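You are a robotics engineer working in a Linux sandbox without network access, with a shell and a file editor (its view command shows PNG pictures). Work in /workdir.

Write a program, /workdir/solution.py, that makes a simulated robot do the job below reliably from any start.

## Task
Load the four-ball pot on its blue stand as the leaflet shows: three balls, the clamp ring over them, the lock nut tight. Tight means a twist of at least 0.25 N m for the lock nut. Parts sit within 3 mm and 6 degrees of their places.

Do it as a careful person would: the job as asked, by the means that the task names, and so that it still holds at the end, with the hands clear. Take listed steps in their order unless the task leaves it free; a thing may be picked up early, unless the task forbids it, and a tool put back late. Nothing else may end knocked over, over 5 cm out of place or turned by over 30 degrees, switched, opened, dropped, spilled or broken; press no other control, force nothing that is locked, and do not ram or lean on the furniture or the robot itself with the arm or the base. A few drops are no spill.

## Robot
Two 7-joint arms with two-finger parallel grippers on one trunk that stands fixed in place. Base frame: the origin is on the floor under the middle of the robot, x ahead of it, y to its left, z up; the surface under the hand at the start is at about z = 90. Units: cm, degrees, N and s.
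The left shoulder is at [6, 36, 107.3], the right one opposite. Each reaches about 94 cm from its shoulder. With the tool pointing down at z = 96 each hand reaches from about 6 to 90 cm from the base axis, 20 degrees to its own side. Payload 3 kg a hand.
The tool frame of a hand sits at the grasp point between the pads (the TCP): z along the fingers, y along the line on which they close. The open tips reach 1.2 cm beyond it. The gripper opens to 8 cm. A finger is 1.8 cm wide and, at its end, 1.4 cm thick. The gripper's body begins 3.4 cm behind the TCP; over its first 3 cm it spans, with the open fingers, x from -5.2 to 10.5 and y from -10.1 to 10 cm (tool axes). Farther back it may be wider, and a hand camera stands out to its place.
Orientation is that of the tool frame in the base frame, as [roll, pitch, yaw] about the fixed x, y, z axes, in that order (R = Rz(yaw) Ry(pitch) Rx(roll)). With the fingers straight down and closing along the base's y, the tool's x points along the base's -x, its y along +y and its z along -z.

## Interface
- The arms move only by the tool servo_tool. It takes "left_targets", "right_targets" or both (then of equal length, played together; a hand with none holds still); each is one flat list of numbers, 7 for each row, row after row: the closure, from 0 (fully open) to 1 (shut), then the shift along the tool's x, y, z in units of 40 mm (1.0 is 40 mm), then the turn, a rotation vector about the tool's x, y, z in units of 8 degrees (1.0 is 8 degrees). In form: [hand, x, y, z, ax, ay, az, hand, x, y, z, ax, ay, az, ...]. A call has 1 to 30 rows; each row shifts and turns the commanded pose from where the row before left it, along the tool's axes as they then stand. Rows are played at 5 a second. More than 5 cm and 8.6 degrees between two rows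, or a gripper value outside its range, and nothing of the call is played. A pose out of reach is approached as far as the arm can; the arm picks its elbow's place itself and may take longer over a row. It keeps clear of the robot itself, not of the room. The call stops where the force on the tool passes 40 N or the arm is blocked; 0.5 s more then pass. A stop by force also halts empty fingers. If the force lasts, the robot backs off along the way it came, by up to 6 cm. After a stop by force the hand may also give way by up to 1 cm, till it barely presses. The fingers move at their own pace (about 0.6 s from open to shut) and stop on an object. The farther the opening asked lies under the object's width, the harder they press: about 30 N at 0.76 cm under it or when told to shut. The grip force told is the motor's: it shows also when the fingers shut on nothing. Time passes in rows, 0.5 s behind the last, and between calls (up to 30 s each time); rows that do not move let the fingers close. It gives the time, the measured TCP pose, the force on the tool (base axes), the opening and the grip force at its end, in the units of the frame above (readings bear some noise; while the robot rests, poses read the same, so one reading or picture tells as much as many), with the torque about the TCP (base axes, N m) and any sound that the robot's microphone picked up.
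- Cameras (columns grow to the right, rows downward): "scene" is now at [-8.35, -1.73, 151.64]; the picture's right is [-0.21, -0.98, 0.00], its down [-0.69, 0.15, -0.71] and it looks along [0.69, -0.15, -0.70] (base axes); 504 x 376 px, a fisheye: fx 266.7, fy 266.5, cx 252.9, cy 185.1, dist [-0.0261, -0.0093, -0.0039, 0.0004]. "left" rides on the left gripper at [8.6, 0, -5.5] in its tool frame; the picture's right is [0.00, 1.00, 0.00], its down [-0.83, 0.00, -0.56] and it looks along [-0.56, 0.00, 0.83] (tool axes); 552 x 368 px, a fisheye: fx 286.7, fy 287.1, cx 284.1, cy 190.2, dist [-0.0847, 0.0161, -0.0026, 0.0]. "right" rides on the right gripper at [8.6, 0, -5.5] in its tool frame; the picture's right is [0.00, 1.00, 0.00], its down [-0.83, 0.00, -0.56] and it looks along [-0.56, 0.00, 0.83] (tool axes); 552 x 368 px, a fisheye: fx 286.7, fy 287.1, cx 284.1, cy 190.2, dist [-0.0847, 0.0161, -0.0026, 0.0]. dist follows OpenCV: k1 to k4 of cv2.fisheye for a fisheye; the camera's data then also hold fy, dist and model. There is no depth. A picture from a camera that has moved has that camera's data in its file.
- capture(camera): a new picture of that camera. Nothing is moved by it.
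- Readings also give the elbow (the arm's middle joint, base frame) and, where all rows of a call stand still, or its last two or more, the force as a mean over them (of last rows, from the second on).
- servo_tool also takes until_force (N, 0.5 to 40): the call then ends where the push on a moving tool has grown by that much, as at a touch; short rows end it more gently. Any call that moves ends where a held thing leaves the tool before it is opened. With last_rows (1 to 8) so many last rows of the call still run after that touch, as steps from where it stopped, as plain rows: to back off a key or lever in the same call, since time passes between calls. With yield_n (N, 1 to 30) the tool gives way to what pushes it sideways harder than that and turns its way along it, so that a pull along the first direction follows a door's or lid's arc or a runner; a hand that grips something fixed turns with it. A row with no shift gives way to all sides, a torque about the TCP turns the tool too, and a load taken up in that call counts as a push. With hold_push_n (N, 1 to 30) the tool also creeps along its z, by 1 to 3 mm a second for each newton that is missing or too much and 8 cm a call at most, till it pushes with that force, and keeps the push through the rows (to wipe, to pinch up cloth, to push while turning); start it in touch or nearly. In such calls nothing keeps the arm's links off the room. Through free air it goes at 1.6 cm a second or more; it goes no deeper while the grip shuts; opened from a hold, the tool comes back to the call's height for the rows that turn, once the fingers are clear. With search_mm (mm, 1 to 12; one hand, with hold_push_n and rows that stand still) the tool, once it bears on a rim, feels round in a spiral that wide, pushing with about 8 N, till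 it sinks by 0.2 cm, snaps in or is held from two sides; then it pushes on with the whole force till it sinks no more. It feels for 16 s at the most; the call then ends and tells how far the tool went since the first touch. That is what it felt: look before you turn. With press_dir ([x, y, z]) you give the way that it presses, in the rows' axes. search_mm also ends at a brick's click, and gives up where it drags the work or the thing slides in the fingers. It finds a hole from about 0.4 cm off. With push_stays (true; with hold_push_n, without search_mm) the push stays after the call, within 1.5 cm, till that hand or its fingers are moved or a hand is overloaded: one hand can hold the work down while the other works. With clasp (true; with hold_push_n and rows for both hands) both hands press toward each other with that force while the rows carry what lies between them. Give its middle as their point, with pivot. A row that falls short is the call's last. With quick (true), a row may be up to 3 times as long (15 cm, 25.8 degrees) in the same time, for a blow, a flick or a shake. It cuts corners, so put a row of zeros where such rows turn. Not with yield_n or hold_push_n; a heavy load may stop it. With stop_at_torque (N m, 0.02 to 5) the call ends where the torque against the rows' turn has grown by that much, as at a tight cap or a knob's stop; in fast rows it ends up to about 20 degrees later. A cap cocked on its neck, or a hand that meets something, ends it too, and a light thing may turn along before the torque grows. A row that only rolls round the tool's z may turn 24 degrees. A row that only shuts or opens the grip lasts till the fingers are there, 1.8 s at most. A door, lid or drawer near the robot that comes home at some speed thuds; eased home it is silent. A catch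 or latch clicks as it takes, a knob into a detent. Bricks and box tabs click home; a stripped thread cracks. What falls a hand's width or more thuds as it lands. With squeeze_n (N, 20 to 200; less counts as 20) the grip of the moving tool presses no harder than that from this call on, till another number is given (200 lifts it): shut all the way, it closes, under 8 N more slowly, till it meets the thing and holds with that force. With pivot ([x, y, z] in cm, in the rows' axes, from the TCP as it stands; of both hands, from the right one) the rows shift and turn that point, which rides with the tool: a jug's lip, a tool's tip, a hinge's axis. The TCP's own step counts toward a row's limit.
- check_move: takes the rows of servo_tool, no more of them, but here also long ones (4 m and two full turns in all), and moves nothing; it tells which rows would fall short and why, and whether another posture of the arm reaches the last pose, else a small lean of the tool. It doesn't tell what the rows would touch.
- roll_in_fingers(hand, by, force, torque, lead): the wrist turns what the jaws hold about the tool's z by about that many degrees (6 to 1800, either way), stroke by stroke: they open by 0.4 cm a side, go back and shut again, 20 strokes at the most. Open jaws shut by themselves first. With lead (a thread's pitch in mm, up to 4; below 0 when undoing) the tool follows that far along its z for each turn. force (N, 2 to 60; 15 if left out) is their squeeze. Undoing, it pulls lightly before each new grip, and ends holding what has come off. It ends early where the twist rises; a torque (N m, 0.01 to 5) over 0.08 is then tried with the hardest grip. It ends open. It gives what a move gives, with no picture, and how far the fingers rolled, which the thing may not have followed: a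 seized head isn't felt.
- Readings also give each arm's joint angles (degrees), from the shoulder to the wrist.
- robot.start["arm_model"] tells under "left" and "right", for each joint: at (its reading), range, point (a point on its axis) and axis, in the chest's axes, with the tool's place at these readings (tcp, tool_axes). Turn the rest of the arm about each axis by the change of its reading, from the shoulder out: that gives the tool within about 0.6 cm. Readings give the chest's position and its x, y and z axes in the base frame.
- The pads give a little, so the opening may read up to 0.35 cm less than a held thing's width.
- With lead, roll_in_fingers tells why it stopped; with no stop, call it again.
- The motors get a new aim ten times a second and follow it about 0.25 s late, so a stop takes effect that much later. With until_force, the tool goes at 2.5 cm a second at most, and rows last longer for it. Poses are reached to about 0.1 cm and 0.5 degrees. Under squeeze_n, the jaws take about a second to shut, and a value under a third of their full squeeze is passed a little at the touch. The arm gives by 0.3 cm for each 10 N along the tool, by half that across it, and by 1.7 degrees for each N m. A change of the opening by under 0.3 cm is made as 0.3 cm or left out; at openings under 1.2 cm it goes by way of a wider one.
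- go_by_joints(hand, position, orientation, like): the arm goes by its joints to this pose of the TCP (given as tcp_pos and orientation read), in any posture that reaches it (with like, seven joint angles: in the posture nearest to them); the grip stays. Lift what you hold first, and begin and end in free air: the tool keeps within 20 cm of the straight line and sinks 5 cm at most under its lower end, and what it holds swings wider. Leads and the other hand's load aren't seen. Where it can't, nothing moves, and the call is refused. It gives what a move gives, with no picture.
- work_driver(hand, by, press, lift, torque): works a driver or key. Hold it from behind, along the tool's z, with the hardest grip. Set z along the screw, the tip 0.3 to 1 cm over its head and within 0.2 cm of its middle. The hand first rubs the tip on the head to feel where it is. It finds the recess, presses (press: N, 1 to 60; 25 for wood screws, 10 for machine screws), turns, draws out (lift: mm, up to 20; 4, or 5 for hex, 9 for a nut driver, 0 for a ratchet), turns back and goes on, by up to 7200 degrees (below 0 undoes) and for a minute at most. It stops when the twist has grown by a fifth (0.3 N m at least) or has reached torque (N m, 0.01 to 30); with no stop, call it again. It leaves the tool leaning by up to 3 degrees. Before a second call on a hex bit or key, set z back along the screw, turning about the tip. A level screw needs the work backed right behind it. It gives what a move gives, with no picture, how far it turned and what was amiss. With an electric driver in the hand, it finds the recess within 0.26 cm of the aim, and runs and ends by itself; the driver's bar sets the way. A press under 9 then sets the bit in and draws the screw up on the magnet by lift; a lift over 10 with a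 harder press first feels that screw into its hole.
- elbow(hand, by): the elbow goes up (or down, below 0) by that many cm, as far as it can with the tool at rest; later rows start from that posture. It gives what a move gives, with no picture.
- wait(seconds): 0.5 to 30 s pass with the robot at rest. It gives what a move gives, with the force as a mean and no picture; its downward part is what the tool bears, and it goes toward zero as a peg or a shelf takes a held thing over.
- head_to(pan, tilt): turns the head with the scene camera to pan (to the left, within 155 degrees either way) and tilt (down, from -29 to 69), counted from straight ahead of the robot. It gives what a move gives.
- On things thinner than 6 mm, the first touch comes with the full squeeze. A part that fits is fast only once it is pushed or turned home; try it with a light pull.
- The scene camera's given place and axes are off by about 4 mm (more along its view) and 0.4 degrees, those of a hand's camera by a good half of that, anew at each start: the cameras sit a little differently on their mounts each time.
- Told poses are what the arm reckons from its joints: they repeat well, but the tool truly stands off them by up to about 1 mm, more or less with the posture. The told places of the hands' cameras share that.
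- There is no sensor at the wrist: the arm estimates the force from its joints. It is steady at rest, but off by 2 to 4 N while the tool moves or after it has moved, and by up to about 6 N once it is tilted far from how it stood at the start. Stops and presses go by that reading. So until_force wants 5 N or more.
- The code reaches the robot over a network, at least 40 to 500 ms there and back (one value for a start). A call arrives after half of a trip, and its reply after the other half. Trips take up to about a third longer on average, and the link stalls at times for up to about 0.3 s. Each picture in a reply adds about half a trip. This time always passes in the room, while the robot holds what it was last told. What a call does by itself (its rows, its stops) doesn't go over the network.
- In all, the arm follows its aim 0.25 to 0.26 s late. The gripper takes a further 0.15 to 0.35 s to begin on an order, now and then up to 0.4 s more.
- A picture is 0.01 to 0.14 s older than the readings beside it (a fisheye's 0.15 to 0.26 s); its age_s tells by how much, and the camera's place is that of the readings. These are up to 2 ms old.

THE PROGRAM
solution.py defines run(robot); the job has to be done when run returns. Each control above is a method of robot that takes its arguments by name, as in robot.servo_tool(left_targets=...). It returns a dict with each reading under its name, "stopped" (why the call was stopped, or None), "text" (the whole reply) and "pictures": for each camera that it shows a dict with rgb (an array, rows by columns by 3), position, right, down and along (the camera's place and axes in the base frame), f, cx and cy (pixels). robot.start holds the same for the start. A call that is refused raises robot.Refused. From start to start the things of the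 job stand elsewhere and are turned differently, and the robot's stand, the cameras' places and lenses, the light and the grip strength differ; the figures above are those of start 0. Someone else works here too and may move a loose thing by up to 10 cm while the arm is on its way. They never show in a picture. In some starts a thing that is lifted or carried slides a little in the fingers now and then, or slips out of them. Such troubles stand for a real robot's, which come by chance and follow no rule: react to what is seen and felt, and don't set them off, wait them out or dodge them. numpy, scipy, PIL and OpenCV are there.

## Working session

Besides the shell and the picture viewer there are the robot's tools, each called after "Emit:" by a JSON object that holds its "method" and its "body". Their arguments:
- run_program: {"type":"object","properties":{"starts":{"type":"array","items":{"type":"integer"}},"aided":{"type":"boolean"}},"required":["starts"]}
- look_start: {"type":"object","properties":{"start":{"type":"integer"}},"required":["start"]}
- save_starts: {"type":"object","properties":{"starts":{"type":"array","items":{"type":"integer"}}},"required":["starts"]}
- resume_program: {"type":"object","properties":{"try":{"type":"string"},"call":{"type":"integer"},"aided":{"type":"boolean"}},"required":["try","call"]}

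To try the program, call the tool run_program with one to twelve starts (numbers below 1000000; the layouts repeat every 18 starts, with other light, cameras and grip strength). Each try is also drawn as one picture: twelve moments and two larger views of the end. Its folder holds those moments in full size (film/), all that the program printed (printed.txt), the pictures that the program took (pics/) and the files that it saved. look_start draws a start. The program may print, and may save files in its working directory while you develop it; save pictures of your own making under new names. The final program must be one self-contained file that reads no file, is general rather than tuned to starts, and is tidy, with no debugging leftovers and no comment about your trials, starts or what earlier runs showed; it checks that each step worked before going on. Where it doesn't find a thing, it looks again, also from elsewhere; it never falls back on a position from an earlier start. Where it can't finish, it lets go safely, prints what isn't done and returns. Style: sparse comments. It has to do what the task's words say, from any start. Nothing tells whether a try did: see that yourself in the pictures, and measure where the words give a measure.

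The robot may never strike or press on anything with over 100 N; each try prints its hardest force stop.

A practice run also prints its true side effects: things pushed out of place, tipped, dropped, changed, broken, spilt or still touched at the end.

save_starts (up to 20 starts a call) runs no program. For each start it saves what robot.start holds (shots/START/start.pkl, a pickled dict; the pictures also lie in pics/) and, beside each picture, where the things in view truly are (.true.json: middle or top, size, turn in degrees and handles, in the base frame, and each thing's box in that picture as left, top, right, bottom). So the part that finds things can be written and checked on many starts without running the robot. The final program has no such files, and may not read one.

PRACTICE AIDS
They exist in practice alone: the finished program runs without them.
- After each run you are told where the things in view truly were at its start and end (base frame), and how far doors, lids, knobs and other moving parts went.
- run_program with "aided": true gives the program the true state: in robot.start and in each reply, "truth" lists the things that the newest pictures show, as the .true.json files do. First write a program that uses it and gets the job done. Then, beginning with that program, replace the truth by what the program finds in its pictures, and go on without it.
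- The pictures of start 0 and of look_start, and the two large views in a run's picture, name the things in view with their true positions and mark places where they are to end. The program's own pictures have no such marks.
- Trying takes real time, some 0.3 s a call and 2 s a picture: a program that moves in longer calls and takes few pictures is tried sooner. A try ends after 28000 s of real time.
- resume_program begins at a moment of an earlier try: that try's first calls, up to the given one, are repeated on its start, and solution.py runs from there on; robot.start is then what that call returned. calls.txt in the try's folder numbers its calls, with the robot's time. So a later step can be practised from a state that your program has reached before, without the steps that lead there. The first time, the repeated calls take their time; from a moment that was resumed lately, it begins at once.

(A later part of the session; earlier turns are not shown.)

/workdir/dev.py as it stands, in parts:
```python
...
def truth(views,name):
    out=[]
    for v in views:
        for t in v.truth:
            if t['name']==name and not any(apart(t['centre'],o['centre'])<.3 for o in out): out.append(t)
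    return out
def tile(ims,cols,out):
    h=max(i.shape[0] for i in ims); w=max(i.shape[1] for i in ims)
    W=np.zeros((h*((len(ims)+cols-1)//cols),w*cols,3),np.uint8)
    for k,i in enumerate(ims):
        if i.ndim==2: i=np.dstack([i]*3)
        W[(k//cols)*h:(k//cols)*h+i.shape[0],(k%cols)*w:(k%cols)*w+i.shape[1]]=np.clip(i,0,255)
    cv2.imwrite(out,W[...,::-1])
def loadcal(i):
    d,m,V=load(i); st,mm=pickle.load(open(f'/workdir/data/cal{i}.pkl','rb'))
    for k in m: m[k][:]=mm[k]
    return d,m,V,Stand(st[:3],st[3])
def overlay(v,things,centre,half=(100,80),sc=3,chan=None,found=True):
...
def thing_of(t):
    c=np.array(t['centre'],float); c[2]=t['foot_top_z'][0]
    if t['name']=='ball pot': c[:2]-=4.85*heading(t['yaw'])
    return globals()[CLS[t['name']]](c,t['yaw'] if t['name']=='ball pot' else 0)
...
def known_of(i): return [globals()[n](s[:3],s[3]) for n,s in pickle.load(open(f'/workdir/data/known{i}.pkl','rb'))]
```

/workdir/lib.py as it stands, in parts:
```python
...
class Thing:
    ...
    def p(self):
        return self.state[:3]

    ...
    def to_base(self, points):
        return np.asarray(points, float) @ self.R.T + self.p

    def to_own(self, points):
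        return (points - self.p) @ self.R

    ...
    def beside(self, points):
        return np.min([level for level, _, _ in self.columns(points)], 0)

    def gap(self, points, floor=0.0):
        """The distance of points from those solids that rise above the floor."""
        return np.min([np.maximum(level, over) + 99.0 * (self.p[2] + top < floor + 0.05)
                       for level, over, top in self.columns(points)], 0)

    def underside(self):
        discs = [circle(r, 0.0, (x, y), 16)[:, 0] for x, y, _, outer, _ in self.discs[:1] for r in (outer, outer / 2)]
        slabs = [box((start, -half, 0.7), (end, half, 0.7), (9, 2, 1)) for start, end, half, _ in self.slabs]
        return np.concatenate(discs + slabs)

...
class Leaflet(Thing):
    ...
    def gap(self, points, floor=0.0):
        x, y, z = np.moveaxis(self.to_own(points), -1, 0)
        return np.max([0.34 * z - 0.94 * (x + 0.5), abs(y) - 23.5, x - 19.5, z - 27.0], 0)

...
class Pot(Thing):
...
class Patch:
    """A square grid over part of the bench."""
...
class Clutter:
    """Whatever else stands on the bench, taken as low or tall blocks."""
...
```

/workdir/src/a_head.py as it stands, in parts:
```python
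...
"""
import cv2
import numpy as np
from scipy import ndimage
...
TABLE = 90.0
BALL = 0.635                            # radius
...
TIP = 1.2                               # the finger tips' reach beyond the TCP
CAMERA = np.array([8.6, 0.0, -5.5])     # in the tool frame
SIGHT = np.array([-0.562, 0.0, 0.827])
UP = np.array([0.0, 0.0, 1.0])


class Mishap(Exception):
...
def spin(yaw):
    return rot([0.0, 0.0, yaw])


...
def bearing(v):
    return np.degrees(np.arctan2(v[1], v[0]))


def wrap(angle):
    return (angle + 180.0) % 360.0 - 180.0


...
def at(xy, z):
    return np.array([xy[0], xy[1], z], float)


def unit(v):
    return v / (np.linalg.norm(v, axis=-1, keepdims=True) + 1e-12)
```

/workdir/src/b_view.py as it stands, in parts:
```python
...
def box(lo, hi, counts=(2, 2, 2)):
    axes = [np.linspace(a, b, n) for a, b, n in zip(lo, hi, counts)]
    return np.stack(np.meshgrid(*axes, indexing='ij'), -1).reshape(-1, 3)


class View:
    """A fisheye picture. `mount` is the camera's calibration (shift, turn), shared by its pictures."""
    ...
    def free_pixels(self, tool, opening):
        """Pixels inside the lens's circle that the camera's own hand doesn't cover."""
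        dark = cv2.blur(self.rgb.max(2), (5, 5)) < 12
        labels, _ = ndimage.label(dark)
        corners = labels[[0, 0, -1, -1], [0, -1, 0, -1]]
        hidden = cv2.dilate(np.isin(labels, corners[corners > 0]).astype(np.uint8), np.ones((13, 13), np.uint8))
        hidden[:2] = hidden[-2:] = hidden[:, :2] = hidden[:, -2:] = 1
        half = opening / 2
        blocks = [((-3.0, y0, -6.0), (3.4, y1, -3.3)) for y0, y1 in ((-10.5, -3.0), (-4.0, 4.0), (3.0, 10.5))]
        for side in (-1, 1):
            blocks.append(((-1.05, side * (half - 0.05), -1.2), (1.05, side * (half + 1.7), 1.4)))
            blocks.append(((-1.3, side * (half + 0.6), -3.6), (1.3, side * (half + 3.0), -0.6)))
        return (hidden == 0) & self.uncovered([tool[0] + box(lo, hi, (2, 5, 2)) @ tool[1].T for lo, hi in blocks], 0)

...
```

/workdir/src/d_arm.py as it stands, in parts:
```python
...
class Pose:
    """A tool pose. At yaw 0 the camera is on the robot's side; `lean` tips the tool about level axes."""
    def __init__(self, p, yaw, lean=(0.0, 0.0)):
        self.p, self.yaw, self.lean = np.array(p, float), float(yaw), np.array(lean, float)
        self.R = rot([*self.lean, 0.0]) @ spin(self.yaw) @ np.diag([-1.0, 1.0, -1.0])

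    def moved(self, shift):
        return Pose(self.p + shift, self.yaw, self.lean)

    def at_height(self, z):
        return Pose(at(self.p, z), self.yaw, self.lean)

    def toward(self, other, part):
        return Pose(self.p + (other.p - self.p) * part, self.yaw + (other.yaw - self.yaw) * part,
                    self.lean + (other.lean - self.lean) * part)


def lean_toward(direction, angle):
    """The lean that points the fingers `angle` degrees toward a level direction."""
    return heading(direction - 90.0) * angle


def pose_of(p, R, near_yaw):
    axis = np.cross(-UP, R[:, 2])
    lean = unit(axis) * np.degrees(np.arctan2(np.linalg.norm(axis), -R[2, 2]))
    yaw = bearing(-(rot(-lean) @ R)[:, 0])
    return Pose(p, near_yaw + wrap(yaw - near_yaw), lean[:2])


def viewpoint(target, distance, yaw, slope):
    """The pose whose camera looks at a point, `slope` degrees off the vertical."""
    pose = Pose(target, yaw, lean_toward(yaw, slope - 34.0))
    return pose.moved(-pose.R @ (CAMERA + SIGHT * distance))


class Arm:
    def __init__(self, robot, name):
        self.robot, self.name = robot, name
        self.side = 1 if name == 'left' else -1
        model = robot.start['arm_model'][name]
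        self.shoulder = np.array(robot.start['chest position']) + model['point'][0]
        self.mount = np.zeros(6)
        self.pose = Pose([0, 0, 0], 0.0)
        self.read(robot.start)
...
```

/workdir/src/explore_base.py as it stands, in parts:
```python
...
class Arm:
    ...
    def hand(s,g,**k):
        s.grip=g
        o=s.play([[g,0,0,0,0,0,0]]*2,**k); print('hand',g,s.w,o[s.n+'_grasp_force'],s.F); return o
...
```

View /workdir/v/a.png

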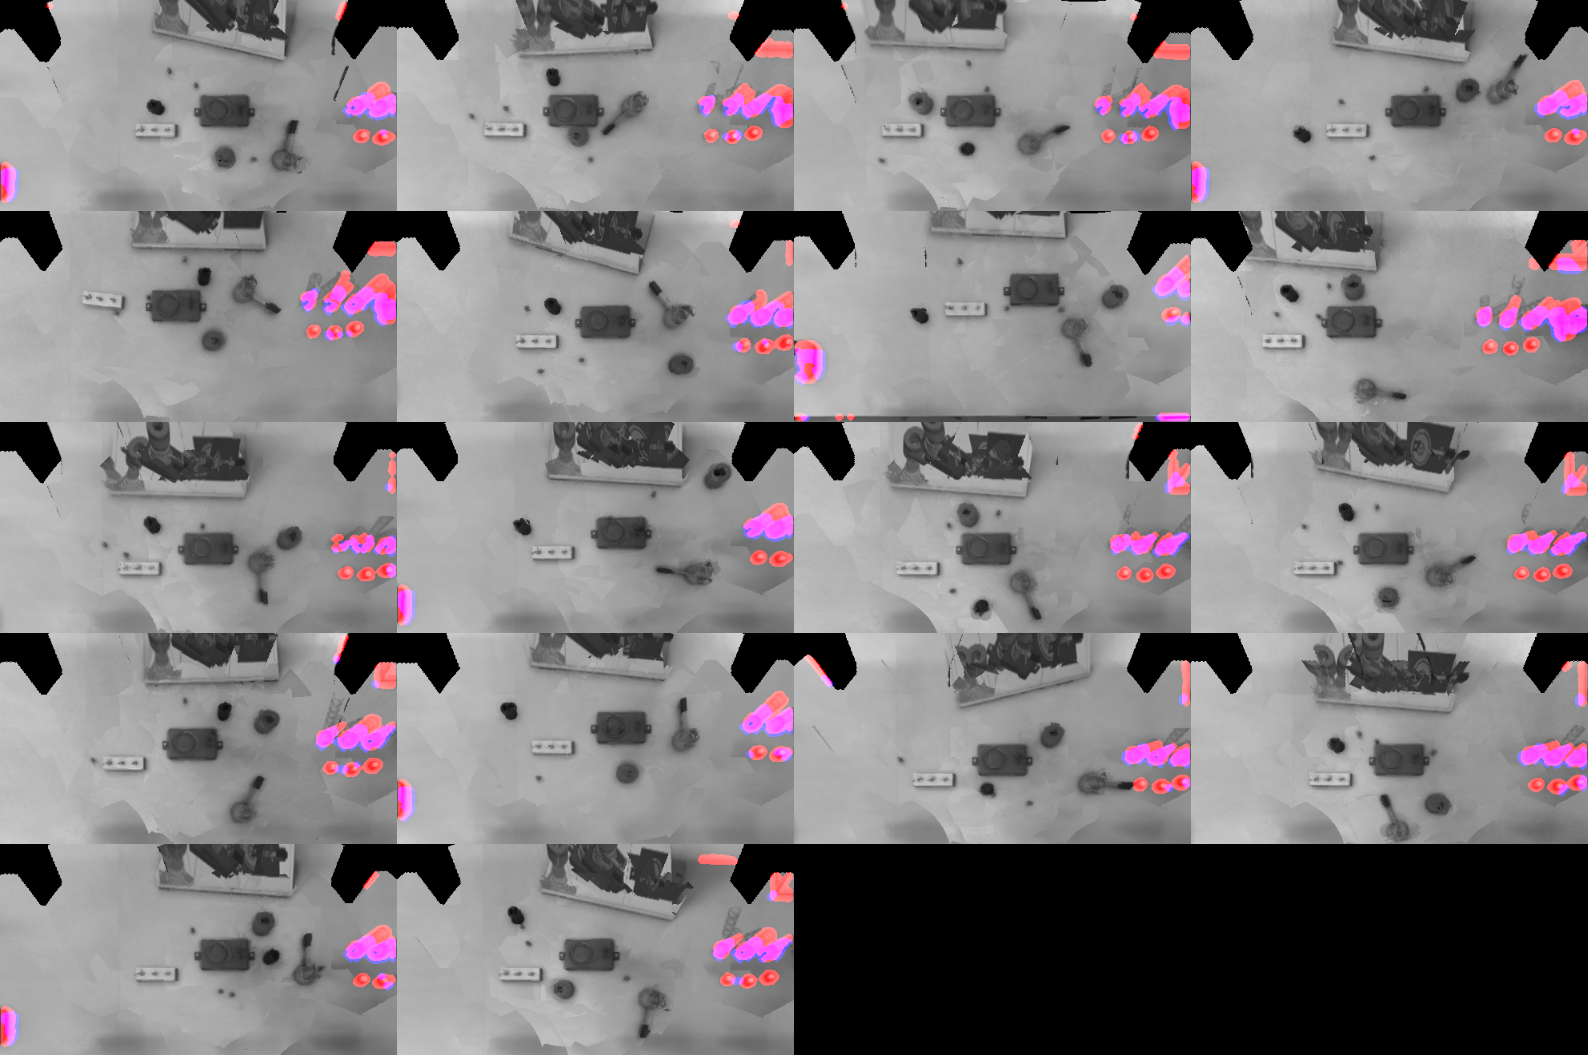

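```bash
cd /workdir; python3 - <<'E'
s=open('src/b_view.py').read()
s=s.replace("for lo, hi in blocks], 0)","for lo, hi in blocks], 3)")
open('src/b_view.py','w').write(s)
s=open('src/d_arm.py').read()
a=s.index("class Arm:")
s=s[:a]+'''def tip_points(opening):
    pad = box((-0.9, 0.0, TIP), (0.9, 1.4, TIP), (5, 5, 1)) + [0.0, opening / 2, 0.0]
    pad = np.concatenate([pad, pad[::2] - [0.0, 0.0, 0.9]])
    return np.concatenate([pad, pad * [1, -1, 1]])


def body_points(opening):
    """The outline of the hand behind its pads: fingers, palm, the box on its back, camera and wrist."""
    fingers = np.concatenate([box((-1.1, 0.3, -0.6), (1.1, 1.6, -0.6), (3, 3, 1)),
                              box((-1.1, 1.2, -2.0), (1.1, 2.7, -2.0), (3, 3, 1))]) + [0.0, opening / 2, 0.0]
    camera = [box((x, -2.2, z), (x, 2.2, z), (1, 4, 1)) for x, z in ((7.4, -6.3), (8.6, -5.5), (9.8, -4.8), (11.3, -7.0))]
    return np.concatenate([fingers, fingers * [1, -1, 1], *camera,
                           box((-2.3, -10.2, -3.4), (2.3, 10.2, -3.4), (4, 15, 1)),
                           box((-5.4, -2.0, -4.5), (-3.4, 2.0, -4.5), (2, 4, 1)),
                           box((-3.4, -10.6, -9.0), (3.4, 10.6, -9.0), (2, 7, 1)),
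                           box((-5.0, -9.5, -13.0), (5.0, 9.5, -21.0), (2, 3, 2))])


class Grip:
    """How a thing lies in the hand. A ball has no tilt that matters."""

    def __init__(self, thing, pose):
        self.thing = thing
        self.lift = BALL * UP * isinstance(thing, Ball)
        self.offset = (thing.p + self.lift - pose.p) @ pose.R
        self.turn = pose.R.T @ thing.R

    def follow(self, pose):
        """Puts the thing where it is while the tool has this pose."""
        self.thing.state[:3] = pose.p + pose.R @ self.offset - self.lift
        if not self.lift.any():
            held = pose_of(pose.p, pose.R @ self.turn @ FLIP, self.thing.yaw)
            self.thing.state[3:] = held.yaw, *held.lean
        return self.thing

    def pose_for(self, foot, yaw):
        """The tool's pose at this yaw that stands the thing upright on a spot."""
        upright = pose_of(foot, self.turn.T, 0.0)
        lean = (0.0, 0.0) if self.lift.any() else (spin(yaw - upright.yaw) @ at(upright.lean, 0.0))[:2]
        pose = Pose(foot + self.lift, yaw, lean)
        return pose.moved(-pose.R @ self.offset)

    def yaws_for(self, thing_yaw):
        return wrap(pose_of((0, 0, 0), self.turn.T, 0.0).yaw + thing_yaw) + np.array([-360.0, 0.0, 360.0])

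    def points(self):
        if self.lift.any():
            return self.offset + [[0.0, 0.0, BALL]]
        return self.offset + self.thing.underside() @ self.turn.T


class Arm:
    def __init__(self, robot, name):
        self.robot, self.name = robot, name
        self.side = 1 if name == 'left' else -1
        self.shoulder = np.array(robot.start['chest position']) + robot.start['arm_model'][name]['point'][0]
        self.home = Pose([38.0, 44.0 * self.side, 118.0], 0.0)
        self.mount = np.zeros(6)
        self.pose = Pose([0, 0, 0], 0.0)
        self.closure, self.grip = 0.0, None
        self.read(robot.start)

    def read(self, reply, near_yaw=None):
        R = Rotation.from_euler('xyz', reply[self.name + '_orientation'], degrees=True).as_matrix()
        self.pose = pose_of(reply[self.name + '_tcp_pos'], R, self.pose.yaw if near_yaw is None else near_yaw)
        self.opening = reply[self.name + '_opening']
        if self.grip:
            self.grip.follow(self.pose)
        return reply

    def capture(self):
        picture = self.robot.capture(camera=self.name)['pictures'][self.name]
        return View(picture, self.mount, (self.pose.p, self.pose.R), self.opening)

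    def strain(self, pose):
        """How near a pose lies to the limits of the arm's reach and wrist; over 1 is beyond them."""
        flange = pose.p - 21.0 * pose.R[:, 2] - self.shoulder
        outward = unit(flange - pose.R[:, 2] * (flange @ pose.R[:, 2]))
        length = np.linalg.norm(flange - 8.8 * outward)
        twist = self.side * (pose.yaw - bearing(flange))
        return max((length - 62.0) / 8.3, (38.0 - length) / 8.0, (abs(twist + 42.0) - 90.0) / 57.0)

    def play(self, rows, **options):
        flat = [float(v) for row in rows for v in row]
        return self.robot.servo_tool(**{self.name + '_targets': flat}, **options)

    def follow(self, path, **options):
        """Passes through poses, one a row; returns why the robot stopped short, if it did."""
        for first in range(0, len(path), 30):
            part = [self.pose] + path[first:first + 30]
            if np.linalg.norm(part[1].p - part[0].p) > 4.9 or angle_between(*part[:2]) > 8.5:
                return 'the arm fell short'
            rows = [[self.closure, *(a.R.T @ (b.p - a.p) / 4.0),
                     *(Rotation.from_matrix(a.R.T @ b.R).as_rotvec(degrees=True) / 8.0)] for a, b in zip(part, part[1:])]
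            stopped = self.read(self.play(rows, **options), (part[0].yaw + part[-1].yaw) / 2)['stopped']
            if stopped:
                return stopped
        return None

    def move(self, goal, step=3.0, **options):
        return self.follow(between(self.pose, goal, step), **options)

    def open_to(self, width, **options):
        self.closure = float(np.clip(1 - width / 8.0, 0, 1))
        self.read(self.play([[self.closure, 0, 0, 0, 0, 0, 0]] * 2, **options))
'''
s=s.replace('''@ np.diag([-1.0, 1.0, -1.0])''','@ FLIP')
s=s.replace('''def viewpoint(''','''def angle_between(a, b):
    return abs(a.yaw - b.yaw) + np.linalg.norm(a.lean - b.lean)


def between(start, goal, step, turn=7.0):
    count = int(np.ceil(max(np.linalg.norm(goal.p - start.p) / step, angle_between(start, goal) / turn, 1)))
    return [start.toward(goal, i / count) for i in range(1, count + 1)]


def viewpoint(''')
open('src/d_arm.py','w').write(s)
s=open('src/a_head.py').read()
s=s.replace("UP = np.array([0.0, 0.0, 1.0])\n","UP = np.array([0.0, 0.0, 1.0])\nFLIP = np.diag([-1.0, 1.0, -1.0])       # the tool's axes with the fingers straight down\n")
s=s.replace("import cv2\n","from itertools import product\n\nimport cv2\n")
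open('src/a_head.py','w').write(s)
E
cat > src/e_plan.py <<'E'
# ---------------------------------------------------------------- planning

def clearance(points, obstacles, floor=0.0):
    """The least gap of each group of points (last axis but one) from the obstacles."""
    gaps = [np.full(points.shape[:-2], 9.0)] + [thing.gap(points, floor).min(-1) for thing in obstacles]
    return np.min(gaps, 0)


def spread(poses, points):
    return np.array([pose.p + points @ pose.R.T for pose in poses])


def strain_cost(arm, pose):
    strain = max(arm.strain(pose), arm.strain(pose.moved(HOVER * UP)))
    return np.inf if strain > 0.95 else 6.0 * max(strain - 0.3, 0.0) ** 2


def room_cost(poses, openings, obstacles, floor):
    """What it costs that the hand has little room at each pose; infinite where it has none."""
    tips = clearance(spread(poses, np.concatenate([tip_points(w) for w in openings])), obstacles, floor)
    body = spread(poses, body_points(max(openings)))
    body = np.minimum(clearance(body, obstacles), body[..., 2].min(1) - TABLE)
    cost = 14.0 * np.maximum(0.55 - tips, 0) ** 1.5 + 2.0 * np.maximum(1.3 - body, 0) ** 2
    return np.where((tips < 0.02) | (body < 0.4), np.inf, cost)


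def grasp_styles(thing):
    """(cost, opening, the thing's offset across the pads, the TCP's reach past the point to be held)."""
    if isinstance(thing, Ball):
        return [(a + b + c, opening, offset, depth - TIP) for (opening, a), (offset, b), (depth, c) in product(
            ((3.0, 0.0), (2.3, 0.7), (1.9, 1.6)), ((0.0, 0.0), (-0.4, 1.0), (0.4, 1.0)),
            ((0.5, 0.0), (0.35, 0.8), (0.2, 2.0), (0.0, 4.0)))]
    return [(a + b, thing.width + spare, 0.0, -up) for (spare, a), (up, b) in product(
        ((2.2, 0.0), (1.4, 0.5), (0.8, 1.5)), ((0.0, 0.0), (0.35, 0.8), (0.8, 3.0)))]


def grasps(arm, thing, obstacles, liked_yaw=None):
    """Yields (cost, pose, opening) for the ways in which an arm can take a thing, the best first."""
    ball = isinstance(thing, Ball)
    point = thing.p + UP * (BALL if ball else thing.hold)
    outward = bearing(thing.p - arm.shoulder)
    start = thing.yaw if isinstance(thing, Pot) else 0.0 if liked_yaw is None else liked_yaw
    obstacles = [o for o in obstacles if not isinstance(o, Thing) or o.beside(thing.p) < 18]
    options = []
    for yaw, pitch in product(wrap(start) + np.arange(-420, 421, 15 if ball else 7.5), (0, 8, -8, 16, -16, 24, -24, 32)):
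        pose = Pose(point, yaw, lean_toward(yaw, pitch))
        cost = strain_cost(arm, pose.moved(0.5 * UP)) + abs(pitch) * (0.08 if ball else 0.4)
        cost += abs(yaw - outward) / 200 if liked_yaw is None else min(abs(yaw - liked_yaw) / 30, 1.0)
        if isinstance(thing, Pot):
            handle = abs(wrap(thing.yaw - yaw))
            cost += np.inf if 46 < handle < 134 else 2.0 * (handle < 90) + (90 - abs(handle - 90)) / 60
        if np.isfinite(cost):
            eye = pose.p + pose.R @ CAMERA + HOVER * UP
            cost += 3.0 * (clearance(np.linspace(point, eye, 40)[1:20], obstacles) < 0.15)
            options += [(cost + extra, pose, *style) for extra, *style in grasp_styles(thing)]
    options.sort(key=lambda option: option[0])
    ready = []
    for first in range(0, len(options), 200):
        batch = options[first:first + 200]
        while ready and ready[0][0] <= batch[0][0]:
            yield ready.pop(0)
        for opening in {option[2] for option in batch}:
            costs, poses = zip(*((cost, pose.moved(pose.R @ [-offset, 0.0, reach]))
                                 for cost, pose, width, offset, reach in batch if width == opening))
            costs = costs + room_cost(poses, (opening, thing.width), obstacles, thing.p[2])
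            tips = spread(poses, tip_points(opening))
            free = (tips[..., 2].min(1) > thing.p[2] + 0.1) & (thing.gap(tips).min(1) > 0.2) & np.isfinite(costs)
            ready += [(costs[i], poses[i], opening) for i in np.flatnonzero(free)]
        ready.sort(key=lambda option: option[0])
    yield from ready


def placing(arm, grip, foot, thing_yaw, obstacles, liked_yaw):
    """(cost, pose) of the best way to stand a held thing on a spot and let go of it."""
    yaws = liked_yaw + np.arange(-240, 241, 15) if thing_yaw is None else grip.yaws_for(thing_yaw)
    poses = [grip.pose_for(foot, yaw) for yaw in yaws]
    outward = bearing(foot - arm.shoulder)
    costs = np.array([strain_cost(arm, pose) + abs(pose.yaw - liked_yaw) / 200 + abs(pose.yaw - outward) / 300
                      for pose in poses])
    costs += room_cost(poses, (grip.thing.width + RELEASE,), obstacles, foot[2])
    return costs.min(), poses[np.argmin(costs)]


def route(start, goal, points, obstacles, margin, step):
    """Poses from start to goal that keep the points clear of everything, and no higher than needed."""
    way = [start] + between(start, goal.at_height(start.p[2]), step)
    cloud = spread([pose.at_height(0.0) for pose in way], points)
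    heights = np.maximum(TABLE + margin - cloud[..., 2].min(1), min(start.p[2], goal.p[2]))
    for _ in range(100):
        low = clearance(cloud + heights[:, None, None] * UP, obstacles) < margin
        if not low.any():
            break
        heights[low] += 0.3
    heights = ndimage.maximum_filter1d(heights, 3)
    heights[[0, -1]] = np.maximum(heights[[0, -1]], (start.p[2], goal.p[2]))
    index = np.arange(len(way))
    heights = np.max(heights[:, None] - 0.6 * step * abs(index[:, None] - index), 0)
    way = [pose.at_height(z) for pose, z in zip(way, heights)]
    path = between(start, way[0], step) + way[1:] + between(way[-1], goal, step)
    return [b for a, b in zip([start] + path, path) if np.linalg.norm(a.p - b.p) + angle_between(a, b) > 1e-6] or [goal]


E
python3 - <<'E'
s=open('/workdir/src/a_head.py').read()
s=s.replace("CAMERA = np","HOVER = 5.5                             # the hand's height over a grasp while it takes a last look\nRELEASE = 1.0                           # how far the jaws open to let go\nCAMERA = np")
open('/workdir/src/a_head.py','w').write(s)
E
cat > t11.py <<'E'
from dev import *
P=Patch((34,-62),(100,62),.25)
for i in range(18):
    d,m,V,st=loadcal(i); S=[v for v in V if v.tag in('survey','cal')]; K=known_of(i); st,leaf,nut,rest,ring,pot=K
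    class R: start=d['start']
    arms=[Arm(R,n) for n in('left','right')]
    B=[thing_of(t) for t in truth(S,'test ball')]; cl=Clutter(S,P,K+B); t0=time.time(); s=f'{i}'
    seated=Pot(st.p+[0,0,1.2],st.yaw)
    def best(t,obs,foot,yaw):
        out=[]
        for a in arms:
            for n,(c,pose,op) in enumerate(grasps(a,t,obs)):
                pc,pp=placing(a,Grip(t,pose),foot,yaw,obs,pose.yaw) if foot is not None else (0,pose)
                if np.isfinite(pc): out.append((c+pc,a.name[0],round(pose.yaw),round(np.linalg.norm(pose.lean)),round(op,1),round(pp.yaw),Grip(t,pose).offset.round(1).tolist())); break
                if n>40: break
        return ('%.1f %s y%d l%d o%.1f>%d'%min(out)[:6]+(' %s'%min(out)[6][::2] if isinstance(t,Ball) and min(out)[0]>1.5 else '')) if out else 'NONE'
    s+=' |P '+best(pot,[k for k in K+B if k is not pot and not(isinstance(k,Ball) and k.p[2]>91)]+[cl],seated.p,st.yaw)
    O=[k for k in K if k is not pot]+[seated,cl]
    for b in B:
        r=best(b,O+[x for x in B if x is not b],st.p+[0,0,4.9],None); s+=' |B '+r
        if r=='NONE' or float(r.split()[0])>3: s+=' (before: '+best(b,K+[cl]+[x for x in B if x is not b],None,None)+')'
    s+=' |R '+best(ring,[k for k in O if k is not ring],st.p+[0,0,3.7],None)
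    s+=' |N '+best(nut,[k for k in O if k is not ring and k is not nut],st.p+[0,0,4.8],None)
    print(s,'t%.1f'%(time.time()-t0))
E
python3 t11.py
```

```text
0 |P 2.2 r y166 l0 o7.8>90 |B 1.6 l y-15 l0 o3.0>-15 [0.0, 0.7] |B 1.2 l y-15 l0 o3.0>-15 |B 0.0 r y30 l0 o3.0>30 |R 2.4 l y-22 l0 o5.8>-22 |N 0.0 r y30 l0 o7.8>30 t1.7
1 |P 2.5 r y-46 l0 o7.8>90 |B 0.2 l y15 l0 o3.0>15 |B 0.1 l y-15 l0 o3.0>-15 |B 0.1 l y-45 l0 o3.0>-45 |R 2.4 l y-15 l0 o5.8>-15 |N 0.2 l y-8 l0 o7.8>-8 t1.4
2 |P 2.0 r y116 l0 o7.8>90 |B 0.1 l y0 l0 o3.0>0 |B 0.5 l y0 l0 o3.0>0 |B 2.8 l y-15 l8 o3.0>-15 [0.0, 0.8] |R 2.3 l y-30 l0 o5.8>-30 |N 0.2 l y-38 l0 o7.8>-38 t1.5
3 |P 2.0 r y147 l0 o7.8>90 |B 0.1 r y45 l0 o3.0>45 |B 0.2 l y-15 l0 o3.0>-15 |B 0.2 r y0 l0 o3.0>0 |R 2.5 l y-8 l0 o5.8>-8 |N 0.1 r y8 l0 o7.8>8 t1.5
4 |P 21.8 l y-76 l32 o7.8>-45 |B 1.0 l y0 l0 o3.0>0 |B NONE (before: NONE) |B 10.1 l y-180 l24 o3.0>-165 [-0.0, 1.2] (before: 5.7 l y-15 l24 o3.0>-15 [0.4, 0.8]) |R 10.0 r y30 l8 o5.8>30 |N 0.0 l y-38 l0 o7.8>-38 t3.6
5 |P 3.3 r y172 l0 o7.8>45 |B 0.1 l y-15 l0 o3.0>-15 |B 0.0 l y-30 l0 o3.0>-30 |B 0.0 l y-30 l0 o3.0>-30 |R 2.3 l y-22 l0 o5.8>-22 |N 0.1 r y15 l0 o7.8>15 t1.5
6 |P 1.6 r y21 l0 o7.8>90 |B 0.5 r y30 l0 o3.0>30 |B 0.9 r y-30 l0 o3.0>-30 |B NONE (before: 3.9 l y-15 l24 o3.0>-15 [0.4, 0.8]) |R 15.2 r y45 l24 o5.8>45 |N 0.4 r y0 l0 o7.8>0 t2.8
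7 |P 2.3 l y34 l0 o7.8>45 |B 0.0 l y-15 l0 o3.0>-15 |B 1.9 l y-105 l0 o3.0>-105 [-0.4, 0.7] |B 0.1 l y0 l0 o3.0>0 |R 2.4 l y-8 l0 o5.8>-8 |N 0.1 l y-22 l0 o7.8>-22 t1.5
8 |P 1.5 r y4 l0 o7.8>90 |B 0.4 l y0 l0 o3.0>0 |B 0.2 l y0 l0 o3.0>0 |B 0.3 r y0 l0 o3.0>0 |R 2.4 l y-22 l0 o5.8>-22 |N 0.1 r y8 l0 o7.8>8 t1.4
9 |P 3.0 r y-60 l0 o7.8>128 |B 4.3 l y-165 l0 o3.0>-165 [-0.4, 0.7] (before: 2.4 r y15 l0 o3.0>15 [0.4, 0.7]) |B 2.6 r y0 l8 o3.0>0 [0.0, 0.8] |B NONE (before: 7.3 r y105 l0 o3.0>105 [0.0, 1.2]) |R 2.5 l y-15 l0 o5.8>-15 |N 1.5 r y38 l0 o7.8>38 t4.0
10 |P 1.4 r y25 l0 o7.8>90 |B 0.4 l y-75 l0 o3.0>-75 |B 0.0 l y-30 l0 o3.0>-30 |B 0.3 r y15 l0 o3.0>15 |R 2.3 r y45 l0 o5.8>45 |N 0.0 l y-22 l0 o7.8>-22 t1.8
11 |P 1.6 r y118 l0 o7.8>90 |B 0.1 l y-15 l0 o3.0>-15 |B 1.2 r y90 l0 o3.0>90 |B 0.4 l y-30 l0 o3.0>-30 |R 2.3 l y-22 l0 o5.8>-22 |N 0.0 r y45 l0 o7.8>45 t1.7
12 |P 1.9 r y153 l0 o7.8>90 |B 0.4 l y0 l0 o3.0>0 |B 0.3 r y0 l0 o3.0>0 |B 3.3 l y0 l8 o3.0>0 [0.0, 0.8] (before: 2.7 l y-15 l8 o3.0>-15 [0.0, 0.8]) |R 2.7 r y22 l0 o5.8>22 |N 0.1 r y15 l0 o7.8>15 t1.7
13 |P 2.6 r y161 l0 o7.8>68 |B 0.1 r y45 l0 o3.0>45 |B NONE (before: 9.2 r y30 l0 o3.0>30 [0.0, 1.2]) |B NONE (before: 9.2 r y30 l0 o3.0>30 [0.0, 1.2]) |R 4.6 l y-8 l0 o5.8>-8 |N 0.0 r y30 l0 o7.8>30 t6.5
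14 |P 1.4 r y85 l0 o7.8>90 |B 2.7 r y45 l0 o3.0>45 [-0.4, 0.7] |B 0.1 l y-15 l0 o3.0>-15 |B 0.0 r y30 l0 o3.0>30 |R 2.3 l y-38 l0 o5.8>-38 |N 0.1 r y15 l0 o7.8>15 t1.9
15 |P 2.4 r y202 l0 o7.8>90 |B 0.1 l y-15 l0 o3.0>-15 |B 1.2 r y15 l0 o3.0>15 |B 1.0 r y-15 l0 o3.0>-15 |R 2.4 l y-22 l0 o5.8>-22 |N 0.0 r y30 l0 o7.8>30 t1.8
16 |P 2.6 r y158 l0 o7.8>67 |B 0.1 r y45 l0 o3.0>45 |B 0.1 r y45 l0 o3.0>45 |B 0.9 l y0 l0 o3.0>0 |R 2.5 r y38 l0 o5.8>38 |N 0.0 r y15 l0 o7.8>15 t1.7
17 |P 1.7 r y-12 l0 o7.8>90 |B 0.6 l y30 l0 o3.0>30 |B 0.0 r y30 l0 o3.0>30 |B 0.1 l y-15 l0 o3.0>-15 |R 2.4 l y-8 l0 o5.8>-8 |N 0.0 l y-30 l0 o7.8>-30 t1.6
```

```bash
cd /workdir; cat > t12.py <<'E'
from dev import *
ims=[]
for i in (4,9,12,13):
    d,m,V,st=loadcal(i); S=[v for v in V if v.tag in('survey','cal')]
    for t in truth(S,'test ball'): print(i,st.to_own(thing_of(t).p).round(2),t['centre'])
    C=[v for v in V if v.tag=='cal']
    for v in (C[2],C[5],C[7]): ims.append(overlay(v,[],st.to_base([1,0,1]),(130,90),2))
tile(ims,3,'v/a.png')
E
python3 t12.py
```

```text
4 [-16.27  -2.25  -0.1 ] [67.8, 25.4, 90.6]
4 [-6.28  2.78  0.  ] [72.8, 15.4, 90.6]
4 [ 4.99 14.6   0.  ] [84.6, 4.1, 90.6]
9 [-1.22  4.13  1.2 ] [69.1, -4.7, 91.8]
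9 [12.5 12.2  0. ] [77.2, -18.4, 90.6]
9 [8.87 0.9  0.8 ] [65.9, -14.8, 91.8]
12 [-28.79  -5.1    0.  ] [60.0, 32.8, 90.6]
12 [8.18 3.43 1.2 ] [68.4, -4.2, 91.8]
12 [-0.15 13.6   0.  ] [78.6, 4.1, 90.6]
13 [-23.54 -15.65   0.  ] [54.4, 17.6, 90.6]
13 [-1.52 -1.07  1.2 ] [69.0, -4.4, 91.8]
13 [ 1.98 -1.28  1.2 ] [68.8, -7.9, 91.8]
```

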